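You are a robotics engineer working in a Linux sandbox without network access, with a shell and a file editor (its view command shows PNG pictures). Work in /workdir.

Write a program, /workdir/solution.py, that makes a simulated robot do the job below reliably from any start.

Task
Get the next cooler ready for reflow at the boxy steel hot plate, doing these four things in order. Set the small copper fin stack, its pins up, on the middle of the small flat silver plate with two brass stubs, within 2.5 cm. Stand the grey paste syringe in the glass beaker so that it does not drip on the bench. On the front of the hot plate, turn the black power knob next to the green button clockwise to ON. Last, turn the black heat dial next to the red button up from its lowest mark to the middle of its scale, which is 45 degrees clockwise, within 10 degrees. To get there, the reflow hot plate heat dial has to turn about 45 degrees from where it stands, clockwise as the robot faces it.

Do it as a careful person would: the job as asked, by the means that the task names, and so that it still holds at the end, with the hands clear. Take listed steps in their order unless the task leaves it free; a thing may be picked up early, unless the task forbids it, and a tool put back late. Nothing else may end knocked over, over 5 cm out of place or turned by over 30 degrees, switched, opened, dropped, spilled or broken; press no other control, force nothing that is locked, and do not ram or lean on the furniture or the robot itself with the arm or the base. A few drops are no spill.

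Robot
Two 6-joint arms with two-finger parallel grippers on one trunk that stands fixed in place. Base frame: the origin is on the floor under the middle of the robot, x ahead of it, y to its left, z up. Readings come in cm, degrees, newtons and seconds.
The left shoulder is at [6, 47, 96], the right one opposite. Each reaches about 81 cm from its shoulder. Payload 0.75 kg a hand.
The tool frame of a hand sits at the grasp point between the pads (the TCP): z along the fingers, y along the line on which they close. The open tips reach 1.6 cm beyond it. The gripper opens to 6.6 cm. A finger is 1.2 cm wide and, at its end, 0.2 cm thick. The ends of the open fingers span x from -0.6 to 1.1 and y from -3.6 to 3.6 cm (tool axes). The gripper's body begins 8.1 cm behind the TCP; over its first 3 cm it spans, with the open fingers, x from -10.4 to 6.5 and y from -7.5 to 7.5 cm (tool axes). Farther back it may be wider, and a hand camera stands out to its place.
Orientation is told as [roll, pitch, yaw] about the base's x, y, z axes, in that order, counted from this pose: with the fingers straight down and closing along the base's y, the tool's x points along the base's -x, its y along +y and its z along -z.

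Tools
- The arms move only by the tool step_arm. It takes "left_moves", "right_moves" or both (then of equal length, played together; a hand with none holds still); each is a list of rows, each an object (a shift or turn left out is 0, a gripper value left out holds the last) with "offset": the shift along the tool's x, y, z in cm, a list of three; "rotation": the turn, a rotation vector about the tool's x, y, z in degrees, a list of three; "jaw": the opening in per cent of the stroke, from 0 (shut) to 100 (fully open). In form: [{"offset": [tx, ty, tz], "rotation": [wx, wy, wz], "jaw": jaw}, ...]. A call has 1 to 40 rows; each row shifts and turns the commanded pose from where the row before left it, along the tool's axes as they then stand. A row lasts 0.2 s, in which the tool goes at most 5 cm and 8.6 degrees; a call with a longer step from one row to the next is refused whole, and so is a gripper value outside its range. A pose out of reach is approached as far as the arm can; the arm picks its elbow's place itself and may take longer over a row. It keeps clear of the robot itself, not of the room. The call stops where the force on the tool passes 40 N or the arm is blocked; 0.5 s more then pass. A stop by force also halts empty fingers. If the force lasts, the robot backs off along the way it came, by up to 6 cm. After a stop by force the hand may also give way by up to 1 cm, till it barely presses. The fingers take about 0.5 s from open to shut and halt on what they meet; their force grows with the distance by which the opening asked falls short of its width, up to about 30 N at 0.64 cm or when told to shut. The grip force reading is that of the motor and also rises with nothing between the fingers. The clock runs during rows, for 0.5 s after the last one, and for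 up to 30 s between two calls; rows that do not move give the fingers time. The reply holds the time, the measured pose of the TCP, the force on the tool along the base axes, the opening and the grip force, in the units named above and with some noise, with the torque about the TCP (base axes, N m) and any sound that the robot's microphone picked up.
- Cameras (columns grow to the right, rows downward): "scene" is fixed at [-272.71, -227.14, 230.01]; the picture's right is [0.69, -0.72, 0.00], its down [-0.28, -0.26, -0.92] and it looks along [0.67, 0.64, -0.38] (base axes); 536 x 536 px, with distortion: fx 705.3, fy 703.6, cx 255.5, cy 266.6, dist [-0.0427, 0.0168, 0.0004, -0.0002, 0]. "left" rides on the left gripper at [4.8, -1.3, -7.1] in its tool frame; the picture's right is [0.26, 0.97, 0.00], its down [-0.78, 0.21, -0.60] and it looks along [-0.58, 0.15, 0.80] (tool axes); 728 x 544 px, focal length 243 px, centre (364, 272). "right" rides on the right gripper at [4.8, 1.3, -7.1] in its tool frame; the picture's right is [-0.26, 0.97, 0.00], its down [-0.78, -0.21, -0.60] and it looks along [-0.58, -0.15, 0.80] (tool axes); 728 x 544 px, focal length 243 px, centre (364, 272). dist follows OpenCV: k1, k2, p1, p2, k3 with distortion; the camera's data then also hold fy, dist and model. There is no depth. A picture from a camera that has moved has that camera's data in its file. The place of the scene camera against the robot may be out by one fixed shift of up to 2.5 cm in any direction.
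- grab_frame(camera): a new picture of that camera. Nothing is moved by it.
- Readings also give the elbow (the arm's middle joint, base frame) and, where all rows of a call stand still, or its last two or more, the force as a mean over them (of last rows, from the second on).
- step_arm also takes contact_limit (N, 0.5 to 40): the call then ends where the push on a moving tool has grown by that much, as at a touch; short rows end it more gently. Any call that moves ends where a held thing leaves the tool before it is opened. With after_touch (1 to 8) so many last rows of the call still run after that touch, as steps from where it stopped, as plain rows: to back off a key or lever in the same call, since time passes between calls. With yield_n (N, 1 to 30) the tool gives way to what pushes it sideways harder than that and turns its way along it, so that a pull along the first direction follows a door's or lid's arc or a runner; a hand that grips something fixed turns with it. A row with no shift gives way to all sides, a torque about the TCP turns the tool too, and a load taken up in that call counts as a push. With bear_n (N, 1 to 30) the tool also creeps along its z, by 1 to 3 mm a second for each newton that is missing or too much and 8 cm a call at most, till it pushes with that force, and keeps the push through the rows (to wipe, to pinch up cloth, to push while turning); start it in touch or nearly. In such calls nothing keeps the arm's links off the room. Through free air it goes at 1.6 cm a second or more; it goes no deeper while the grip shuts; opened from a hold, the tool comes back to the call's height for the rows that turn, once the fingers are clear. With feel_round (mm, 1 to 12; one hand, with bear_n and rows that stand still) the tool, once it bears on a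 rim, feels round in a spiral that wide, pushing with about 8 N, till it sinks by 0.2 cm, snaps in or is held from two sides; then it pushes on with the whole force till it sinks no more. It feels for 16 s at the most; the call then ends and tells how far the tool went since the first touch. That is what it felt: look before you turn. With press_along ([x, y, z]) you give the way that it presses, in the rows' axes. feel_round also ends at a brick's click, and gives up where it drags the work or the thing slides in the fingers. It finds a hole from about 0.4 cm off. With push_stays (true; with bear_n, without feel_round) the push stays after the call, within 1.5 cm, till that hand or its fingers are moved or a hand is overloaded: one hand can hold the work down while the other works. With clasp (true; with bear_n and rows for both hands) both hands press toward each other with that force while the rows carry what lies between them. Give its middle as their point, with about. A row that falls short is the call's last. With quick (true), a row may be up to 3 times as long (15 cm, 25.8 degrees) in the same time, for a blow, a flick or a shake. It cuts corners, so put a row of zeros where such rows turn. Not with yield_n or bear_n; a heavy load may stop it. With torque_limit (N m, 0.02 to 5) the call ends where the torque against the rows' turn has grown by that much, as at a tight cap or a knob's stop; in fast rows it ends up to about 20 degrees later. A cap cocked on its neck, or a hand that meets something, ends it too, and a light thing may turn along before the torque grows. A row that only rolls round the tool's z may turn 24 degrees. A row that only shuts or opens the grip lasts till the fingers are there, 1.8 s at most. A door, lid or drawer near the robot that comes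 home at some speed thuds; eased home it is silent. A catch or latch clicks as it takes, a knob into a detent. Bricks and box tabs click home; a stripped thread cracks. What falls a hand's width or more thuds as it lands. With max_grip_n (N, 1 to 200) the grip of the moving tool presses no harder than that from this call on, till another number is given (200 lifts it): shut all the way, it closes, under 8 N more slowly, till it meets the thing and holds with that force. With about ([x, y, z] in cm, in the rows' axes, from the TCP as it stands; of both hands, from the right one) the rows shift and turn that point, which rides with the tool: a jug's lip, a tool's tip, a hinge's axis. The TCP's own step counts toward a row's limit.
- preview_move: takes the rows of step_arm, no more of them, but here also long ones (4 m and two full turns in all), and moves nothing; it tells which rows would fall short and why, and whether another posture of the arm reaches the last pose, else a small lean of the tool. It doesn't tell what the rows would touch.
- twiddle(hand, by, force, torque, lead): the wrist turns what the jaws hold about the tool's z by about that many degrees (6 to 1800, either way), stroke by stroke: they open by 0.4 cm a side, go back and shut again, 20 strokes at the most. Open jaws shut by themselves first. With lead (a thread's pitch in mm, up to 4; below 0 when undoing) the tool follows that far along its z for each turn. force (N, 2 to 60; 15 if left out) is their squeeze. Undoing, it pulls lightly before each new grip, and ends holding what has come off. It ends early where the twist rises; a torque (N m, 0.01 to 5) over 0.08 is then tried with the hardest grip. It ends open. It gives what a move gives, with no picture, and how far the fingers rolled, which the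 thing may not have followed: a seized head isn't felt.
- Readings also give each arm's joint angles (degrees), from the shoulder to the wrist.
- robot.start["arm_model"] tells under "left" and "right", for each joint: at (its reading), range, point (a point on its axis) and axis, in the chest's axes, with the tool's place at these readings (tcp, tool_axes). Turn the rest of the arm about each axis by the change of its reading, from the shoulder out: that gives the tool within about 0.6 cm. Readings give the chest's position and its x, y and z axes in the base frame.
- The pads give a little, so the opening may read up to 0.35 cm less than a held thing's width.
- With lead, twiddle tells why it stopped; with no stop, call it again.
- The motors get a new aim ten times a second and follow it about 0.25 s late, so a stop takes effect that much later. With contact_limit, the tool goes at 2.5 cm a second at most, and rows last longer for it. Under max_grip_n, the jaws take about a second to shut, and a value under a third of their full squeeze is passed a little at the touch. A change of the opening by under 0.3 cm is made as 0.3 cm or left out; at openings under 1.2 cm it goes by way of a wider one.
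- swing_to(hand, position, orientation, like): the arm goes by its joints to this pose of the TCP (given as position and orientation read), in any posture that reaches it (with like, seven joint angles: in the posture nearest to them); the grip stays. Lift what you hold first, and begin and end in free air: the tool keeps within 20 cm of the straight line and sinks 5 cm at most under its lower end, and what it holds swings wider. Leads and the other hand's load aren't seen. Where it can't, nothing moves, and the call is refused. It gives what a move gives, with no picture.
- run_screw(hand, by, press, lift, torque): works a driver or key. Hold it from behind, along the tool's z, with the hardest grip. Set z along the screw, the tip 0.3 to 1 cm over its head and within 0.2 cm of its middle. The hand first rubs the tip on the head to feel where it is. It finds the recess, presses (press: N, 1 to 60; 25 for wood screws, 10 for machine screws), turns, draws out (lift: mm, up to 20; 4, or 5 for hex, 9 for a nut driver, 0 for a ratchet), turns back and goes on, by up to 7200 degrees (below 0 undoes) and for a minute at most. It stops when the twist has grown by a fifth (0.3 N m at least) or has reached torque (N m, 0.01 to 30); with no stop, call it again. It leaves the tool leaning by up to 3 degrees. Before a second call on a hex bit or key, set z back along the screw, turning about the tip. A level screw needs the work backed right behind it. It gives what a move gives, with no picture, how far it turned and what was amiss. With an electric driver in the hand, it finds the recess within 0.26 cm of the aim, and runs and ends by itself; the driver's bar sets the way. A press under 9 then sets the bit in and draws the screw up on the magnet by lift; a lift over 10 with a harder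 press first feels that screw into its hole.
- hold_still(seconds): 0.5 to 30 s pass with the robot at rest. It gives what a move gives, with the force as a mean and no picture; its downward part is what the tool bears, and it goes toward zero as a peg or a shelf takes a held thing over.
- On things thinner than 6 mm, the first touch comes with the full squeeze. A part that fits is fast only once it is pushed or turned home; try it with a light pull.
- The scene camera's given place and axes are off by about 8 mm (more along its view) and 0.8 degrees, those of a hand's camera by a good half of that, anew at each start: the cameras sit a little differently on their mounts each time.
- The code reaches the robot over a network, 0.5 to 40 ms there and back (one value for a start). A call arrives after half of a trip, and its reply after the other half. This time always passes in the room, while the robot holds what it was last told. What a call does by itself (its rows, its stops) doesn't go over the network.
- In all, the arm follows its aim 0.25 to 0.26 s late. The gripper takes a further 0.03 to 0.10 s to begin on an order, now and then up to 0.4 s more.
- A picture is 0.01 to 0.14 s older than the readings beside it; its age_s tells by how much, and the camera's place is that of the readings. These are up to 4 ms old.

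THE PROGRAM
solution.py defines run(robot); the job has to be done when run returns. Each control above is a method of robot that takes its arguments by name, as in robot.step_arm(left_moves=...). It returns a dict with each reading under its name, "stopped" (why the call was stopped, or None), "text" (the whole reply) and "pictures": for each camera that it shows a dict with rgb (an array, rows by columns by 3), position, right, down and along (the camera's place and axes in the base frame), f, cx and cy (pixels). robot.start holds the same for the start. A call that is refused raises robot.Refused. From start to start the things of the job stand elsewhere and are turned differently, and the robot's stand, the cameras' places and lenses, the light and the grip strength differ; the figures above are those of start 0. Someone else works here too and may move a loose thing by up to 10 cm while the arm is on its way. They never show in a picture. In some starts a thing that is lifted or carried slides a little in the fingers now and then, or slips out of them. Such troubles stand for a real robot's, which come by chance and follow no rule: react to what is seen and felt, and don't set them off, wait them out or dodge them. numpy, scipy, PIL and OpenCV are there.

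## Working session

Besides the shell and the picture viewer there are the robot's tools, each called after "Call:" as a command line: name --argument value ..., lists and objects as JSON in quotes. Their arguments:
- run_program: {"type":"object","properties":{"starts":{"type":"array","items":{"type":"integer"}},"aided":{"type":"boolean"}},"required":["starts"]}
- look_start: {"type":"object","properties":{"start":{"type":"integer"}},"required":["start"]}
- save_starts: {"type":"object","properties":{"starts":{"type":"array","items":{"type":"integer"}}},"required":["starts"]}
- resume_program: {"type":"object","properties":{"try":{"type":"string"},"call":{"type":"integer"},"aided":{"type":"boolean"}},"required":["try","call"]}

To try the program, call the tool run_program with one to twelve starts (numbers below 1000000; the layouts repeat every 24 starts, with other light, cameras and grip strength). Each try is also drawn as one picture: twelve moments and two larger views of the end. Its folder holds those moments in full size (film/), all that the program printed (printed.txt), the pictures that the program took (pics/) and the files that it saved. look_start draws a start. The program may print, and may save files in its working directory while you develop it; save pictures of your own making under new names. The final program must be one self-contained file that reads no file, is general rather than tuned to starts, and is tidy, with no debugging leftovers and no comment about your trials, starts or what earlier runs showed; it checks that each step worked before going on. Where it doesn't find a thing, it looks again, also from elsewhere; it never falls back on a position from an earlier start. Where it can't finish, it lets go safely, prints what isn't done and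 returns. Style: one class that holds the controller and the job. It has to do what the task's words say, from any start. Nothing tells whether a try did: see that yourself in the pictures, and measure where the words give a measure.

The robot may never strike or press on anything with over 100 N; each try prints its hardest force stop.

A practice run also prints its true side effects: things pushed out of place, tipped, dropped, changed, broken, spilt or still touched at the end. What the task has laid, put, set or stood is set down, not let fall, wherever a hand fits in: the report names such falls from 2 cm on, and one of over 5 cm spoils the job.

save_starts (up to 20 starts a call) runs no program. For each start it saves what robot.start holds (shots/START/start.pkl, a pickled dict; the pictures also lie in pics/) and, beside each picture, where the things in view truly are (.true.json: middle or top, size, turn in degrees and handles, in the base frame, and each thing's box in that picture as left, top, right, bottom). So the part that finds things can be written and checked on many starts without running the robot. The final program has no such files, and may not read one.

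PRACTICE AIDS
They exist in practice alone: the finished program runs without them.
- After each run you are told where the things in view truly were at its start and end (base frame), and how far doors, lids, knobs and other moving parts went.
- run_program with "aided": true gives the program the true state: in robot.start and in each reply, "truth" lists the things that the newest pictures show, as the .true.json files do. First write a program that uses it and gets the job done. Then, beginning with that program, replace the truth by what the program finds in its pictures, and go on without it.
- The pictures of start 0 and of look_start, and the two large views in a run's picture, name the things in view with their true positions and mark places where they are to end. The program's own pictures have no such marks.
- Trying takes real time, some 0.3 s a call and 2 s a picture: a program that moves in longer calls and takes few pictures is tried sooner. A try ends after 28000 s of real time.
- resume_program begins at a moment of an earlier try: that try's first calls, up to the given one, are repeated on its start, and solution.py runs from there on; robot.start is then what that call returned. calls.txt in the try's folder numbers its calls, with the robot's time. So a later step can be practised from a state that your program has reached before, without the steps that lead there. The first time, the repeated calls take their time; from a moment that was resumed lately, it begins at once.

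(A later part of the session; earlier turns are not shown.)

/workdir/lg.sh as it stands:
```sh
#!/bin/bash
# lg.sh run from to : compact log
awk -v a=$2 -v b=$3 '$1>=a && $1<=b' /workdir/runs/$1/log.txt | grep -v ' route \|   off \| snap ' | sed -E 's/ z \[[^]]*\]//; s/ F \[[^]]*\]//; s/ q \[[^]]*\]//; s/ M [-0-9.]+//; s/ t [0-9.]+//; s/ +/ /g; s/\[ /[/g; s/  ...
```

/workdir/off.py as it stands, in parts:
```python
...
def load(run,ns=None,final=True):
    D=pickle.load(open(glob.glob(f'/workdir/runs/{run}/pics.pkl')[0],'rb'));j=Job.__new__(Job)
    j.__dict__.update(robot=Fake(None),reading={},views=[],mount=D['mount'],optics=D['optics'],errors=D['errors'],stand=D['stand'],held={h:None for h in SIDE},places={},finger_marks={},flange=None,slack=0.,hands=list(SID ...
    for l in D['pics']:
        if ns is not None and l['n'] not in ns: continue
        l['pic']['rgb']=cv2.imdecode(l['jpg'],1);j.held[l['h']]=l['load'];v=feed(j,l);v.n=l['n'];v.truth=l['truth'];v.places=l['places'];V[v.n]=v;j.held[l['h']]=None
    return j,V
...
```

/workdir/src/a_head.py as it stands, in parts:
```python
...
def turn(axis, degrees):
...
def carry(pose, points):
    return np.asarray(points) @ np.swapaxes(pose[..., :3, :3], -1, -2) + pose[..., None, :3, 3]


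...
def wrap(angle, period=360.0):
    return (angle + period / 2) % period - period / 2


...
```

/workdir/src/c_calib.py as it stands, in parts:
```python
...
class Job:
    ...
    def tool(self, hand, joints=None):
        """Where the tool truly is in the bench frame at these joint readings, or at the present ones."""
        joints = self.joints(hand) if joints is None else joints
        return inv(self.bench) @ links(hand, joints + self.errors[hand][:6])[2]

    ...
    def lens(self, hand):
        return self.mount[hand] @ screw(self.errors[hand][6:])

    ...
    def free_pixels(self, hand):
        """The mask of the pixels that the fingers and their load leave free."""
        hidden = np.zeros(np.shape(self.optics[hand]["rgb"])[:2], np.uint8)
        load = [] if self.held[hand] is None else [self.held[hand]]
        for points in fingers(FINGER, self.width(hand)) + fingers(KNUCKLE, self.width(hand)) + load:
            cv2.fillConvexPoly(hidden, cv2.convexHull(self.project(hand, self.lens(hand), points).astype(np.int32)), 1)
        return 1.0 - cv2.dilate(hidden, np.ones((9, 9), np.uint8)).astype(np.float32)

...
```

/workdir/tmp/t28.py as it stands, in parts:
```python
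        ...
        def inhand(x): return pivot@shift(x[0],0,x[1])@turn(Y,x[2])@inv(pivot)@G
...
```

```bash
cd /workdir && ./lg.sh 017_start10 100 126; echo; ./lg.sh 018_start22 103 120; echo; ./lg.sh 018_start23 46 58; ./lg.sh 018_start33 155 172
```

```text
100 right 2 p [-20.25 7.94 2.13] w 1.68 32.9 S [-22. 11.1 1.1 121. 13.]
101 right 3 p [-20.48 7.71 2.57] w 1.68 32.9 S [-22.2 10.9 1.5 121. 13.] inhand [-0.16 -0.08 -0.07]
102 right 1 p [-20.34 7.85 3.18] w 1.68 33.1 S [-22.1 11.1 2.1 121. 13.] inhand [-0.09 -0.09 -0.05]
103 right 1 p [-20.32 7.92 4.64] w 1.68 33.3 S [-22. 11.1 3.6 121. 14.] inhand [-0.19 -0.07 -0.09]
104 ## in-hand jump syringe [-0.2 -0.1 -0.1] [-0.6 -0.1 1.4] z 5.3
104 right 1 p [-20.58 7.71 5.32] w 1.83 0.2 S [-22. 10.9 2.8 117. 22.] inhand [-0.57 -0.1 1.35]
105 right 18 p [-24.49 -2.39 20.97] w 1.68 33.0 S [-24.8 -2.3 16.4 148. 68.] inhand [-0.4 -0.15 1.58]
106 right 1 p [-24.5 -2.42 21.] w 1.68 33.1 S [-24.8 -2.3 16.5 148. 68.] inhand [-0.43 -0.12 1.51]
107 find beaker [107] [-24.38 -11.93 -6.51 0.] true [-24.4 -11.7 -83.] [0.74, 0.27, 0.13, 0.18, 0.21, 0.91]
108 right 14 p [-24.94 -11.91 21.13] w 1.68 33.4 S [-22.9 -13.2 17. -29. 103.] inhand [-0.13 -0.09 1.59]
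109 right 1 p [-24.84 -11.77 20.44] w 1.68 32.3 S [-22.8 -13.1 16.4 -32. 103.] inhand [-0.21 -0.08 1.59]
110 right 1 p [-24.77 -11.67 20.59] w 1.68 32.9 S [-22.7 -13. 16.6 -31. 104.] inhand [-0.26 -0.08 1.58]
111 right 2 p [-24.74 -11.59 19.92] w 1.68 32.7 S [-22.7 -12.8 15.9 -28. 104.] inhand [-0.19 -0.03 1.5]
112 right 2 p [-24.69 -11.58 18.7] w 1.68 33.3 S [-22.6 -12.9 14.7 -30. 104.] inhand [-0.21 -0.09 1.55]
113 right 2 p [-24.93 -11.59 16.9] w 1.68 33.0 S [-22.8 -13. 12.9 -32. 106.] inhand [-0.28 -0.13 1.69]
113 ## moved beaker [-24.3 -11.7 4.8] [-23.1 -12.6 4.8] hand P[-24.9 -11.6 16.9]
114 right 1 p [-24.99 -11.67 15.99] w 1.68 33.0 S [-22.8 -13. 12. -31. 106.] inhand [-0.3 -0.02 1.71]
115 right 1 p [-24.95 -11.61 14.79] w 1.68 33.0 S [-22.8 -13. 10.8 -31. 106.] inhand [-0.31 -0.11 1.71]
116 right 1 p [-24.92 -11.6 13.6] w 1.68 33.2 S [-22.7 -13. 9.6 -31. 106.] inhand [-0.28 -0.09 1.73]
117 right 1 p [-25. -11.54 12.57] w 1.68 32.7 S [-22.8 -12.9 8.6 -31. 106.] inhand [-0.3 -0.06 1.69]
118 right 1 p [-25.05 -11.61 11.45] w 1.68 32.7 S [-22.9 -12.9 7.4 -29. 106.] inhand [-0.22 -0.06 1.66]
119 right 2 p [-25.06 -11.63 11.45] w 3.97 0.0 S [-23.7 -12.4 5.7 -32. 111.]
120 right 2 p [-26.33 -11. 11.47] w 3.97 0.0 S [-23.7 -12.4 5.7 -32. 111.]
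121 right 1 p [-26.35 -10.78 12.28] w 3.97 0.0 S [-23.7 -12.4 5.7 -32. 111.]
122 right 2 p [-27.59 -10.26 13.1] w 3.97 0.1 S [-23.7 -12.4 5.7 -32. 111.]
123 right 2 p [-28.88 -9.44 14.05] w 3.97 0.1 S [-23.7 -12.4 5.7 -32. 111.]
124 right 2 p [-30.03 -8.78 14.99] w 3.97 0.0 S [-23.7 -12.4 5.7 -32. 111.]
125 right 2 p [-30.14 -8.73 15.13] w 6.58 0.1 S [-23.7 -12.4 5.7 -32. 111.]
126 right 11 p [-30.17 -8.77 22.11] w 6.58 0.1 S [-23.7 -12.4 5.7 -32. 111.]

103 left 20 p [-25.9 -22.23 21.48] w 1.7 24.1 S [-25.8 -22.8 17.3 61. 86.] inhand [0.38 0.06 0.19]
104 left 1 p [-25.81 -22.05 20.71] w 1.7 23.9 S [-25.7 -22.6 16.5 68. 86.] inhand [0.41 0.09 0.2]
105 left 2 p [-25.71 -21.98 19.33] w 1.7 24.0 S [-25.6 -22.5 15.1 70. 86.] inhand [0.43 0.09 0.19]
106 left 1 p [-25.61 -21.69 18.18] w 1.7 24.2 S [-25.5 -22.2 14. 75. 86.] inhand [0.38 0.11 0.18]
107 left 2 p [-25.58 -21.92 17.04] w 1.7 24.0 S [-25.4 -22.5 12.8 66. 86.] inhand [0.44 0.14 0.23]
108 left 2 p [-25.89 -21.98 15.69] w 1.7 24.4 S [-25.8 -22.5 11.5 72. 86.] inhand [0.39 0.09 0.18]
109 left 1 p [-25.95 -21.78 14.89] w 1.7 23.7 S [-25.8 -22.3 10.7 73. 86.] inhand [0.39 0.14 0.18]
110 left 2 p [-25.74 -21.75 13.4] w 1.7 24.5 S [-25.6 -22.2 9.2 71. 85.] inhand [0.41 0.11 0.15]
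111 left 1 p [-25.65 -21.7 12.39] w 1.7 24.3 S [-25.5 -22.2 8.2 76. 86.] inhand [0.4 0.16 0.17]
112 left 1 p [-25.65 -21.63 11.24] w 1.7 23.0 S [-25.5 -22.1 7. 75. 86.] inhand [0.46 0.17 0.13]
113 left 2 p [-25.8 -21.61 11.02] w 4.0 0.1 S [-25.4 -21.8 5.7 -180. 90.]
114 left 4 p [-25.73 -20.32 12.02] w 4.0 0.1 S [-25.5 -21.4 5.7 -165. 90.]
114 ## moved beaker [-25.5 -21.9 4.7] [-25.6 -21.5 4.7] hand P[-25.7 -20.3 12.]
115 left 2 p [-25.7 -18.68 13.21] w 4.0 0.1 S [-25.5 -21.4 5.7 -165. 90.]
116 left 2 p [-25.83 -17.2 13.64] w 4.0 0.1 S [-25.5 -21.4 5.7 -165. 90.]
117 left 2 p [-25.76 -15.86 14.48] w 4.0 0.0 S [-25.5 -21.4 5.7 -165. 90.]
118 left 2 p [-25.89 -15.79 14.42] w 6.59 0.0 S [-25.5 -21.4 5.7 -165. 90.]
119 left 31 p [-34.48 36.74 31.92] w 6.59 0.2 S [-25.5 -21.4 5.7 -165. 90.]
120 right 15 p [-28.66 -22.54 22.74] w 6.59 0.1 S [-25.5 -21.4 5.7 -165. 90.]

46 find beaker [39, 43, 46] [-22.9 -17.4 -0.13 0.] true [-22.9 -17.6 90.] [0.81, 0.1, 0.15, 0.2, 0.22]
46 find cold plate [39, 43, 46] [-8.71 17.74 153.35 0.] true [-8.6 17.71 -27.] [0.93, 0.22, 0.18, 0.29, 0.19]
46 find fin stack [39, 43, 46] [-12.83 -5.75 43.53 0.] true [-12.8 -5.8 1.1 43. 0.] [0.84, 0.22, 0.21, 0.11, 0.21]
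46 find syringe [39, 43, 46] [-26.13 -2.86 36.2 0.] true [-26.1 -2.9 0.9 36. 0.] [0.86, 0.53, 0.53, 0.22, 0.45]
46 ## state stack.pkl
46 ## plan fin stack right 6 P[-16. -6. 0.] 5.9
47 left 8 p [-34.75 46.75 31.79] w 6.6 0.0 S [-12.8 -5.8 1.1 43. 0.]
48 right 20 p [-14.01 -7.16 7.95] w 6.6 0.0 S [-12.7 -6.3 1.2 43. 0.]
49 right 1 p [-13.97 -7.09 7.92] w 6.6 0.0 S [-11. -13.3 1.1 41. 0.]
49 ## moved fin stack [-12.7 -6.3 1.2] [-11. -13.3 1.1] hand P[-14. -7.1 7.9]
50 find fin stack [50] [-11.04 -13.27 40.91 0.] true [-11. -13.3 1.1 41. 0.] [0.88, 0.23, 0.19, 0.42, 0.14, 0.05]
51 right 6 p [-21.42 -10.46 21.59] w 6.6 0.0 S [-11. -13.3 1.1 41. 0.]
52 right 1 p [-21.47 -10.51 21.55] w 6.6 0.2 S [-11. -13.3 1.1 41. 0.]
54 right 16 p [-34.78 -46.66 32.44] w 6.6 0.0 S [-11. -13.3 1.1 41. 0.]
55 left 15 p [-17.27 11.81 20.52] w 6.6 0.0 S [-11. -13.3 1.1 41. 0.]
56 left 1 p [-17.27 11.7 20.53] w 6.6 0.1 S [-11. -13.3 1.1 41. 0.]
57 find fin stack [53, 57] [-11.03 -13.24 40.91 0.] true [-11. -13.3 1.1 41. 0.] [0.93, 0.24, 0.2, 0.18, 0.27, 0.11]
58 left 15 p [-34.4 46.82 32.] w 6.6 0.0 S [-11. -13.3 1.1 41. 0.]
58 ## real 375 s, cpu 78, clock 157
155 left 1 p [-7.11 5.47 8.51] w 6.59 0.1 S 90.0
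156 pointer 89.9 true 90.0 0.6760571 0.7 [0.1 -0.1 89.9] [0.1 -0.1]
156 ## state heat.pkl
157 left 14 p [-7.71 -7.41 10.64] w 6.59 0.1 S 0.0
158 left 1 p [-7.66 -7.46 10.54] w 6.59 0.1 S 0.0
159 pointer 1.1 true 0.0 0.77236104 0.6 [-0. -0.1 1.1] [-0.1 -0.1]
160 left 2 p [-7.62 -7.51 10.59] w 4.01 0.1 S 0.0
161 left 2 p [-6.81 -7.84 9.55] w 4.01 0.0 S 0.0
162 left 1 p [-6.08 -8.54 9.44] w 4.01 0.1 S 0.0
163 left 1 p [-5.4 -8.84 8.96] w 4.01 0.1 S 0.0
164 left 1 p [-4.57 -9.63 8.55] w 4.01 0.0 S 0.0
165 left 1 p [-3.94 -9.95 7.73] w 4.01 0.1 S 0.0
166 left 1 p [-3.38 -10.37 7.47] w 4.03 0.8 stopped in row 1 (left hand): the force on the tool passed its limit at 40 N (the readings are from after the stop); the comma
166 ## STOP stopped in row 1 (left hand): the force on the too P[-3.4 -10.4 7.5]
167 left 2 p [-3.1 -10.01 7.37] w 1.31 33.2 S 38.1
168 left 4 p [-3.13 -10.18 7.5] w 1.29 32.6 S 44.2
169 left 1 p [-3.08 -10.2 7.46] w 1.29 33.2 S 44.3
170 left 2 p [-3.26 -10.3 7.48] w 3.99 0.0 S 42.3
171 left 3 p [-4.34 -9.89 8.09] w 3.99 0.2 S 42.3
172 left 2 p [-5.18 -9.33 9.73] w 3.99 0.0 S 42.3
```

```bash
cd /workdir && cat tmp/t28.py; grep -h 'inhand' runs/01[4578]_*/log.txt | head -1 | cut -c1-400; for r in runs/01[4578]_*; do awk -v r=$r '/## state syringe/{s=1} /## state power/{s=0} s&&/find beaker/&&!d{print r, prev; d=1} /inhand/{prev=$1" "substr($0,index($0," S "))}' $r/log.txt | sed -E 's/ +/ /g'; done
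```

```text
exec(open('/workdir/off.py').read())
ims=[]
P=[part(p.points,inside=0,grain=.08) for p in THINGS[SYRINGE].parts]
for run in sys.argv[1:]:
    D=pickle.load(open(f'/workdir/runs/{run}/pics.pkl','rb'));sk=THINGS[SYRINGE].skin
    L={p['n']:p for p in D['pics'] if p['load'] is not None and len(p['load'])==len(sk)}
    j,V=load(run,list(L)[:3])
    for n,v in V.items():
        j.reading.update(L[n]['read']);v.free=j.free_pixels(v.hand)
        A=np.linalg.lstsq(np.c_[sk,np.ones(len(sk))],L[n]['load'],rcond=None)[0];G=np.eye(4);G[:3]=A.T
        T=j.tool(v.hand,v.joints);pivot=shift(0.3,0,.7)
        def inhand(x): return pivot@shift(x[0],0,x[1])@turn(Y,x[2])@inv(pivot)@G
        t=v.truth['paste syringe'];k=v.truth['reflow hot plate power switch'];c=np.array(t['centre'])-k['pivot']+[0,9.8,4.8]
        F=[j.fit(P,[v],lambda x:T@inhand(x),np.array(x0,float),[.5,.5,6.]) for x0 in ([0,0,0],[0,.6,-8],[0,.6,8])]
        x,s=max(F,key=lambda f:f[1]);ax=(T@inhand(x))[:3,0]
        print(run,n,x,[round(f[1],2) for f in F],'centre err before',(carry(inv(T),[c])[0]-carry(G,[[0,0,.9]])[0]).round(1),'after',(carry(inv(T),[c])[0]-carry(inhand(x),[[0,0,.9]])[0]).round(1),'tilt %.0f true'%np.degrees(np.arcsin(-ax[2])),t['tilt'])
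        im=(255*(np.clip(v.colour[:,:,::-1],0,255)/255)**.8).astype('u1')
        for pose,col in ((G,(0,0,255)),(inhand(x),(0,255,0))):
            for p in P: cv2.polylines(im,[cv2.convexHull(np.rint(j.project(v.hand,j.lens(v.hand),carry(pose,p.points))).astype(np.int32))],True,col)
        ims.append(label(np.ascontiguousarray(im[::-1,::-1][150:,220:560]),n))
tile(ims,5,scale=.9)
88 left 4 p [-18.94   9.16   3.82] z [ 0.36 -0.43 -0.83] q [50.9 52.  46.3 -0.6 48.3  2.5] F [10.8, -13.9, -6.4] M -0.27 w 4.92 31.1 t 171.1  S [-18.6   8.7   2.5 129.    0. ] inhand [ 0.03 -0.03 -0.04]
runs/014_start15 128 S [-21.2 -0.3 16.7 135. 68. ] inhand [ 0.05 -0.02 0.63]
runs/014_start2 152 S [-17.4 -10.9 16.4 120. 73. ] inhand [-0.57 0.04 1.25]
runs/014_start21 153 S [ -9.5 -13.2 17.2 134. 73. ] inhand [-0.13 0.17 0.25]
runs/014_start4 120 S [-21.9 -16.9 16.9 157. 79. ] inhand [-0.05 -0.17 -0.08]
runs/015_start0 162 S [ -20.8 -23. 18.7 -114. 23. ] inhand [0.04 0.06 0.42]
runs/015_start1 102 S [-22. -11.4 17.8 159. 50. ] inhand [-0.12 -0.2 0.24]
runs/015_start12 100 S [-32.1 -34.9 18.1 -88. 25. ] inhand [-0.19 0.16 0.07]
runs/015_start15 116 S [-31. -11.9 18.3 161. 21. ] inhand [-0.01 -0.25 0.41]
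runs/015_start19 213 S [-30.5 -16.3 17.5 149. 39. ] inhand [ 0.09 -0.13 0.54]
runs/015_start21 133 S [-18.9 -15.3 18.9 161. 19. ] inhand [-0.35 -0.14 0.19]
runs/017_start10 106 S [-24.8 -2.3 16.5 148. 68. ] inhand [-0.43 -0.12 1.51]
runs/017_start11 97 S [ -21.2 -23.3 17.7 -113. 51. ] inhand [ 0.16 -0.01 0.12]
runs/017_start3 96 S [-36.1 -13.6 20.5 99. 37. ] inhand [-0.07 0.02 0.02]
runs/017_start5 94 S [-28.3 3.6 17.2 52. 49. ] inhand [-0.02 0.16 0.2 ]
runs/017_start6 101 S [-32.6 -14.7 17.8 149. 37. ] inhand [-0.02 0.09 -0.11]
runs/017_start7 98 S [ -23.8 -25.7 17.7 -113. 51. ] inhand [ 0.03 0.1 -0.11]
runs/017_start8 77 S [-15.7 -9.2 18.8 50. 18. ] inhand [-0.01 -0.07 -0.07]
runs/017_start9 99 S [-23.7 -11.4 16.8 89. 47. ] inhand [-0.24 -0.05 1.57]
runs/018_start13 95 S [-20. 0.4 17.3 151. 53. ] inhand [ 0.05 -0.14 0.21]
runs/018_start14 125 S [-16.5 -16. 17.4 -79. 49. ] inhand [ 0.23 -0.03 -0.26]
runs/018_start16 104 S [ -22. -21.8 17.7 -115. 55. ] inhand [ 0.08 -0.22 0.42]
runs/018_start17 99 S [-23.9 -10.6 18.6 136. 18. ] inhand [ 0.31 0.14 -0.15]
runs/018_start18 152 S [-16.7 -24.7 17.6 -65. 43. ] inhand [ 0.08 -0.16 -0.12]
runs/018_start20 98 S [-24.5 -1. 17.9 150. 43. ] inhand [ 0.25 -0.09 -0.13]
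runs/018_start22 101 S [-23.8 -13.5 17.6 112. 50. ] inhand [0.24 0.05 0.2 ]
runs/018_start28 119 S [-21.3 -15.8 18.8 149. 25. ] inhand [ 0.05 0.08 -0.16]
runs/018_start33 102 S [-23.4 -10.2 17.9 89. 43. ] inhand [ 0.09 -0.04 0.04]
```

```bash
cd /workdir && python3 tmp/t28.py 014_start2 017_start10 017_start9 015_start15 015_start0 015_start12 015_start19 015_start21 017_start3 017_start8 018_start17 018_start20 018_start22 018_start28 018_start14 2>&1 | cut -c1-200
```

```text
014_start2 153 [-0.6   1.32  2.24] [np.float64(0.58), np.float64(0.64), np.float64(0.67)] centre err before [-0.7 -0.   1.2] after [-0.1 -0.  -0. ] tilt 71 true 73
014_start2 157 [-0.65  1.2   1.89] [np.float64(0.67), np.float64(0.69), np.float64(0.68)] centre err before [-0.7 -0.   1.4] after [-0.  -0.   0.2] tilt 71 true 73
017_start10 107 [  0.34   0.4  -23.38] [np.float64(0.2), np.float64(0.62), np.float64(0.22)] centre err before [-0.5 -0.2  1.4] after [-0.1 -0.2 -0.2] tilt 73 true 68
017_start9 100 [ 0.11  1.35 -3.63] [np.float64(0.19), np.float64(0.31), np.float64(0.17)] centre err before [-0.2 -0.1  1.5] after [-0.3 -0.1 -0. ] tilt 46 true 47
015_start15 117 [-0.09  0.81  1.89] [np.float64(0.38), np.float64(0.4), np.float64(0.39)] centre err before [-0.  -0.2  0.3] after [ 0.1 -0.2 -0.4] tilt 13 true 21
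015_start0 163 [-0.04 -0.15  0.64] [np.float64(0.25), np.float64(0.18), np.float64(0.21)] centre err before [0.1 0.  0.4] after [0.1 0.  0.6] tilt 19 true 23
015_start12 101 [ 0.04 -0.4   5.76] [np.float64(0.57), np.float64(0.59), np.float64(0.59)] centre err before [-0.1  0.1  0. ] after [-0.3  0.1  0.1] tilt 31 true 25
015_start19 214 [ 0.28  0.33 -3.39] [np.float64(0.24), np.float64(0.25), np.float64(0.34)] centre err before [ 0.  -0.1  0.5] after [-0.3 -0.1 -0. ] tilt 40 true 39
015_start21 134 [0.1  0.16 4.03] [np.float64(0.3), np.float64(0.3), np.float64(0.3)] centre err before [-0.3 -0.2  0.1] after [-0.4 -0.2  0.3] tilt 15 true 19
017_start3 97 [-0.04  0.04  2.01] [np.float64(0.23), np.float64(0.27), np.float64(0.22)] centre err before [-0.1 -0.  -0. ] after [-0.  -0.   0.1] tilt 35 true 37
017_start8 78 [ 0.43 -0.32 -8.61] [np.float64(0.29), np.float64(0.3), np.float64(0.28)] centre err before [ 0.  -0.  -0.1] after [-0.5 -0.  -0.4] tilt 27 true 18
018_start17 100 [ 0.12 -0.37 -8.54] [np.float64(0.38), np.float64(0.42), np.float64(0.38)] centre err before [ 0.3  0.2 -0.3] after [0.2 0.2 0.6] tilt 10 true 18
018_start20 99 [ 0.36 -0.72 -4.7 ] [np.float64(0.41), np.float64(0.47), np.float64(0.42)] centre err before [ 0.2 -0.2 -0.3] after [-0.1 -0.2  0.7] tilt 38 true 43
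018_start22 102 [-0.38  0.86 19.03] [np.float64(0.28), np.float64(0.26), np.float64(0.3)] centre err before [ 0.2 -0.   0.1] after [ 0.5 -0.   0.3] tilt 31 true 50
018_start28 120 [ 0.46 -0.65 -1.81] [np.float64(0.32), np.float64(0.31), np.float64(0.31)] centre err before [ 0.1 -0.1 -0.3] after [-0.4 -0.1  0.2] tilt 26 true 25
018_start28 123 [ 0.39 -0.63  2.37] [np.float64(0.32), np.float64(0.29), np.float64(0.32)] centre err before [ 0.1  0.  -0.5] after [-0.3  0.   0.3] tilt 23 true 25
018_start14 126 [ 0.17 -0.07 -1.99] [np.float64(0.44), np.float64(0.44), np.float64(0.45)] centre err before [ 0.1 -0.  -0.3] after [ 0.  -0.  -0.3] tilt 52 true 49
```

View /workdir/tmp/a.png

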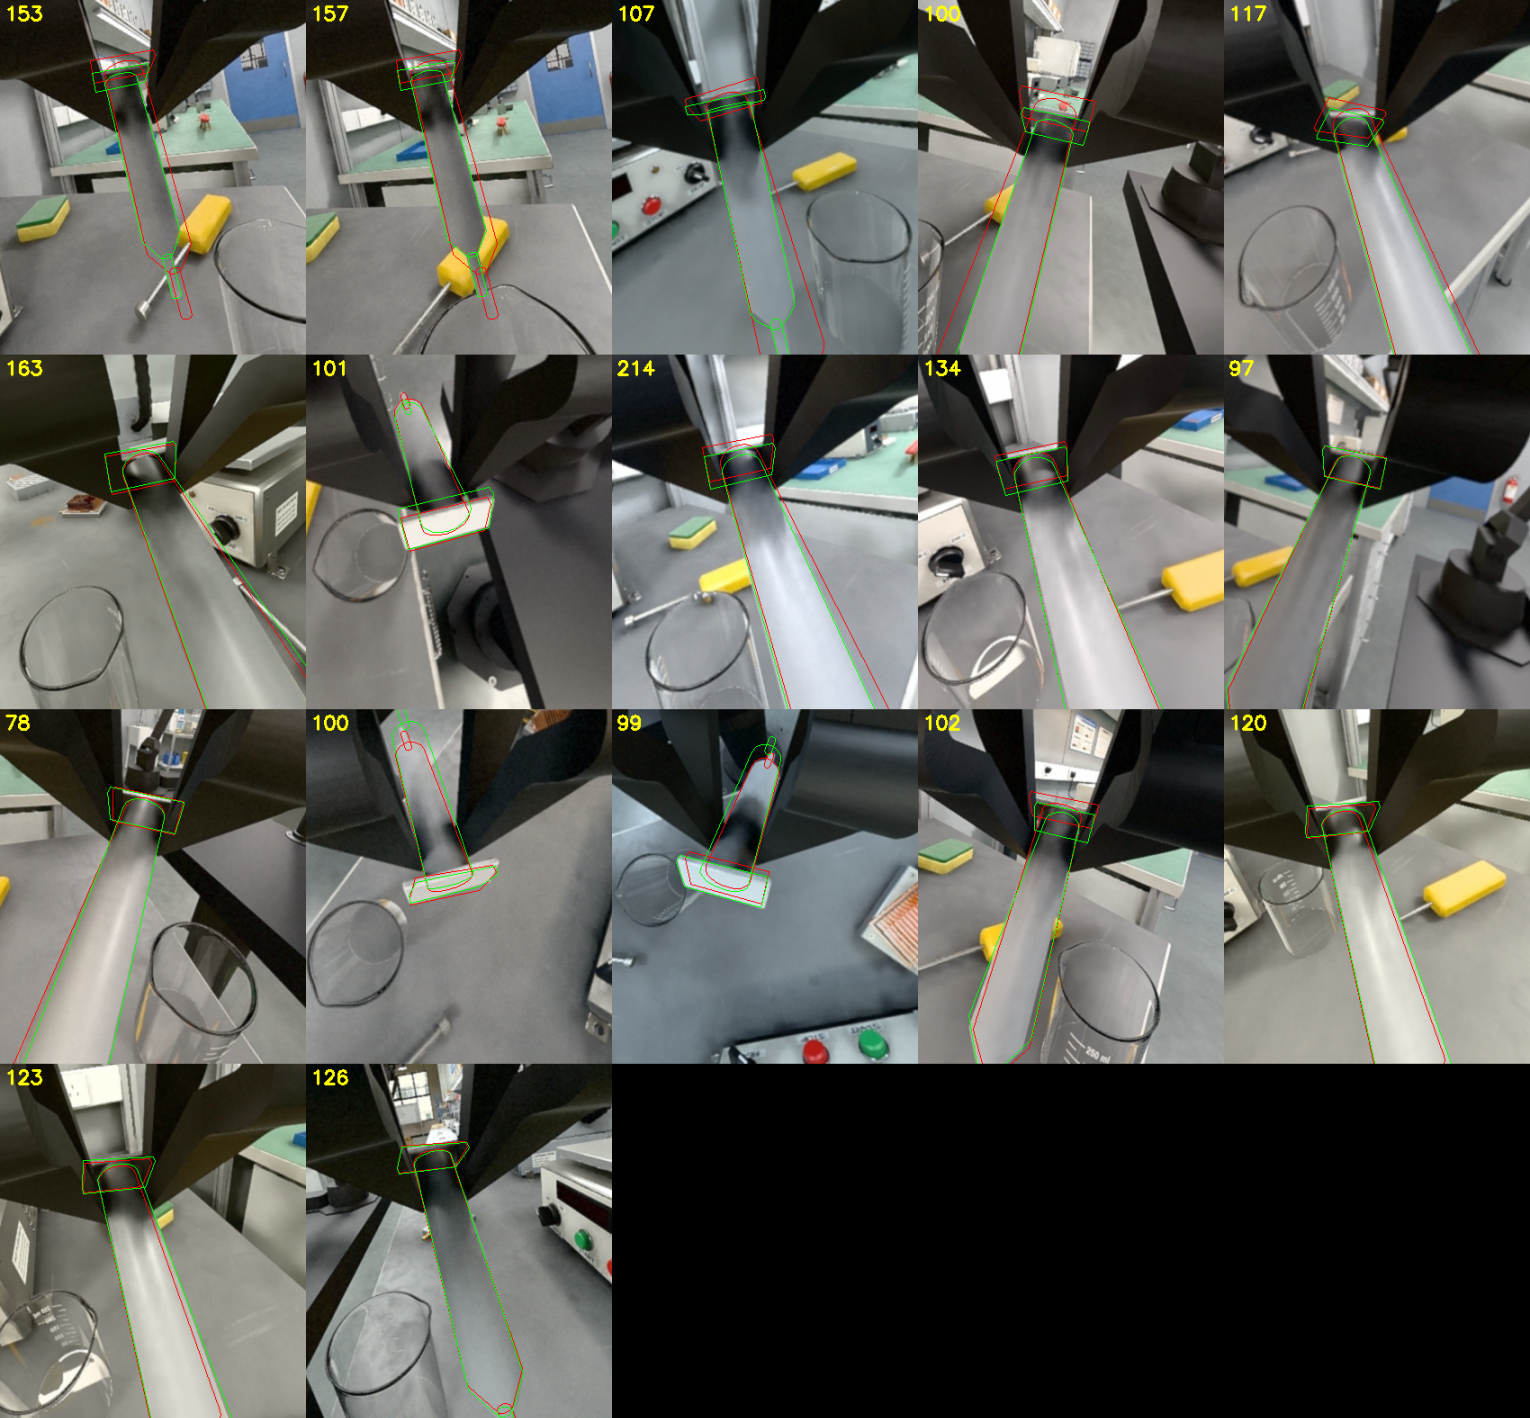

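```bash
cd /workdir && cat > tmp/t36.py <<'E'
exec(open('/workdir/off.py').read())
import os
out=[]
for run in sorted(os.path.basename(r) for r in glob.glob('runs/01[4578]_*')):
    D=pickle.load(open(f'/workdir/runs/{run}/pics.pkl','rb'));sk=THINGS[SYRINGE].skin
    L={p['n']:p for p in D['pics'] if p['load'] is not None and len(p['load'])==len(sk)}
    if not L: continue
    j,V=load(run,list(L)[:3])
    for n,v in V.items():
        j.reading.update(L[n]['read']);v.free=j.free_pixels(v.hand)
        A=np.linalg.lstsq(np.c_[sk,np.ones(len(sk))],L[n]['load'],rcond=None)[0];G=np.eye(4);G[:3]=A.T
        T=j.tool(v.hand,v.joints)
        t=v.truth['paste syringe'];k=v.truth['reflow hot plate power switch'];c=np.array(t['centre'])-k['pivot']+[0,9.8,4.8]
        ps=np.arange(-40,40,.5);R=T@turn(Y,ps)@G
        e=abs(np.degrees(np.arccos(R[:,2,2]))-t['tilt'])+abs(wrap(arc(R[:,1,0],R[:,0,0])-t['yaw']))*np.hypot(R[:,1,0],R[:,0,0])
        p=ps[e.argmin()];S=turn(Y,p)@G;S[:3,3]+=carry(inv(T),[c])[0]-carry(S,[[0,0,.9]])[0]
        print(run,n,'pitch',p,'res %.1f'%e.min(),'tip err',(carry(S,[[5.3,0,.9]])-carry(G,[[5.3,0,.9]]))[0].round(1),'axis',G[:3,0])
        out.append(dict(run=run,n=n,G=G,S=S,lens=j.lens(v.hand),grey=v.grey.astype('f2'),colour=v.colour.astype('u1'),free=v.free.astype('u1'),optics={k:x for k,x in j.optics[v.hand].items() if k!='rgb'}))
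pickle.dump(out,open('tmp/inhand.pkl','wb'))
E
python3 tmp/t36.py
```

```text
014_start15 129 pitch 3.5 res 0.9 tip err [-0.1 -0.1  0.3] axis [ 0.98 -0.   -0.17]
014_start15 132 pitch 3.5 res 1.2 tip err [0.1 0.5 0.2] axis [ 0.98 -0.   -0.17]
014_start15 135 pitch 13.5 res 1.2 tip err [-0.2  0.4 -0.7] axis [ 0.98 -0.   -0.17]
014_start2 153 pitch 0.0 res 0.3 tip err [-0.7 -0.   1.2] axis [ 0.94 -0.    0.34]
014_start2 157 pitch 0.0 res 0.2 tip err [-0.7 -0.   1.4] axis [ 0.94 -0.    0.34]
014_start21 154 pitch 0.0 res 0.3 tip err [-0.1  0.   0.3] axis [ 0.98 -0.   -0.17]
014_start21 157 pitch 0.0 res 0.3 tip err [-0.1  0.2  0.3] axis [ 0.98 -0.   -0.17]
014_start21 166 pitch -2.5 res 0.5 tip err [-0.1 -0.1  0.7] axis [ 0.98 -0.   -0.17]
014_start4 121 pitch -0.5 res 1.2 tip err [-0.2 -0.3 -0. ] axis [ 0.94 -0.    0.34]
014_start4 125 pitch -1.0 res 1.2 tip err [-0.3 -0.2 -0. ] axis [ 0.94 -0.    0.34]
015_start0 163 pitch -3.5 res 1.3 tip err [0.2 0.  0.7] axis [ 0.94 -0.   -0.34]
015_start1 103 pitch 3.5 res 0.8 tip err [-0.1 -0.2 -0.2] axis [ 0.98 -0.    0.17]
015_start12 101 pitch 0.0 res 1.4 tip err [-0.1  0.1  0. ] axis [-0.98  0.    0.17]
015_start15 117 pitch 14.5 res 10.2 tip err [-0.4 -0.2 -1. ] axis [ 0.98 -0.   -0.17]
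015_start19 214 pitch -2.5 res 0.5 tip err [ 0.1 -0.1  0.7] axis [ 0.98 -0.   -0.17]
015_start21 134 pitch 38.0 res 0.8 tip err [-2.  -0.2 -2.9] axis [ 0.98 -0.   -0.17]
017_start10 107 pitch -18.0 res 0.2 tip err [-1.  -0.2  3. ] axis [ 0.98 -0.    0.17]
017_start11 98 pitch -0.5 res 0.3 tip err [0.1 0.  0.1] axis [ 0.98 -0.    0.17]
017_start3 97 pitch 0.5 res 0.9 tip err [-0.1 -0.  -0.1] axis [ 0.98 -0.   -0.17]
017_start5 95 pitch 0.5 res 1.2 tip err [-0.1  0.1  0.2] axis [ 0.98 -0.    0.17]
017_start6 102 pitch 1.5 res 0.4 tip err [-0.1  0.1 -0.3] axis [ 0.98 -0.   -0.17]
017_start7 99 pitch 1.0 res 1.0 tip err [ 0.   0.1 -0.3] axis [ 0.98 -0.    0.17]
017_start8 78 pitch 0.5 res 0.9 tip err [ 0.  -0.  -0.1] axis [ 0.98 -0.   -0.17]
017_start9 100 pitch -4.5 res 0.3 tip err [-0.2 -0.1  2. ] axis [ 1. -0. -0.]
018_start13 96 pitch -3.5 res 0.4 tip err [-0.  -0.2  0.5] axis [ 0.98 -0.    0.17]
018_start14 126 pitch 1.5 res 0.3 tip err [ 0.2 -0.  -0.4] axis [ 0.98 -0.    0.17]
018_start16 105 pitch -4.5 res 0.2 tip err [-0.1 -0.2  0.7] axis [ 0.98 -0.    0.17]
018_start17 100 pitch -32.0 res 0.7 tip err [ 1.1  0.2 -3.1] axis [-1.  0.  0.]
018_start18 153 pitch 1.5 res 0.6 tip err [-0.  -0.  -0.2] axis [ 1. -0.  0.]
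018_start20 99 pitch 0.0 res 0.5 tip err [ 0.2 -0.2 -0.3] axis [-0.98  0.    0.17]
018_start22 102 pitch 0.0 res 1.6 tip err [ 0.2 -0.   0.1] axis [ 0.98 -0.    0.17]
018_start28 120 pitch 3.0 res 0.8 tip err [ 0.1 -0.1 -0.6] axis [ 1. -0. -0.]
018_start28 123 pitch 3.0 res 0.6 tip err [ 0.1  0.  -0.8] axis [ 1. -0. -0.]
018_start33 103 pitch 0.0 res 0.8 tip err [ 0.  -0.   0.1] axis [ 1. -0. -0.]
```

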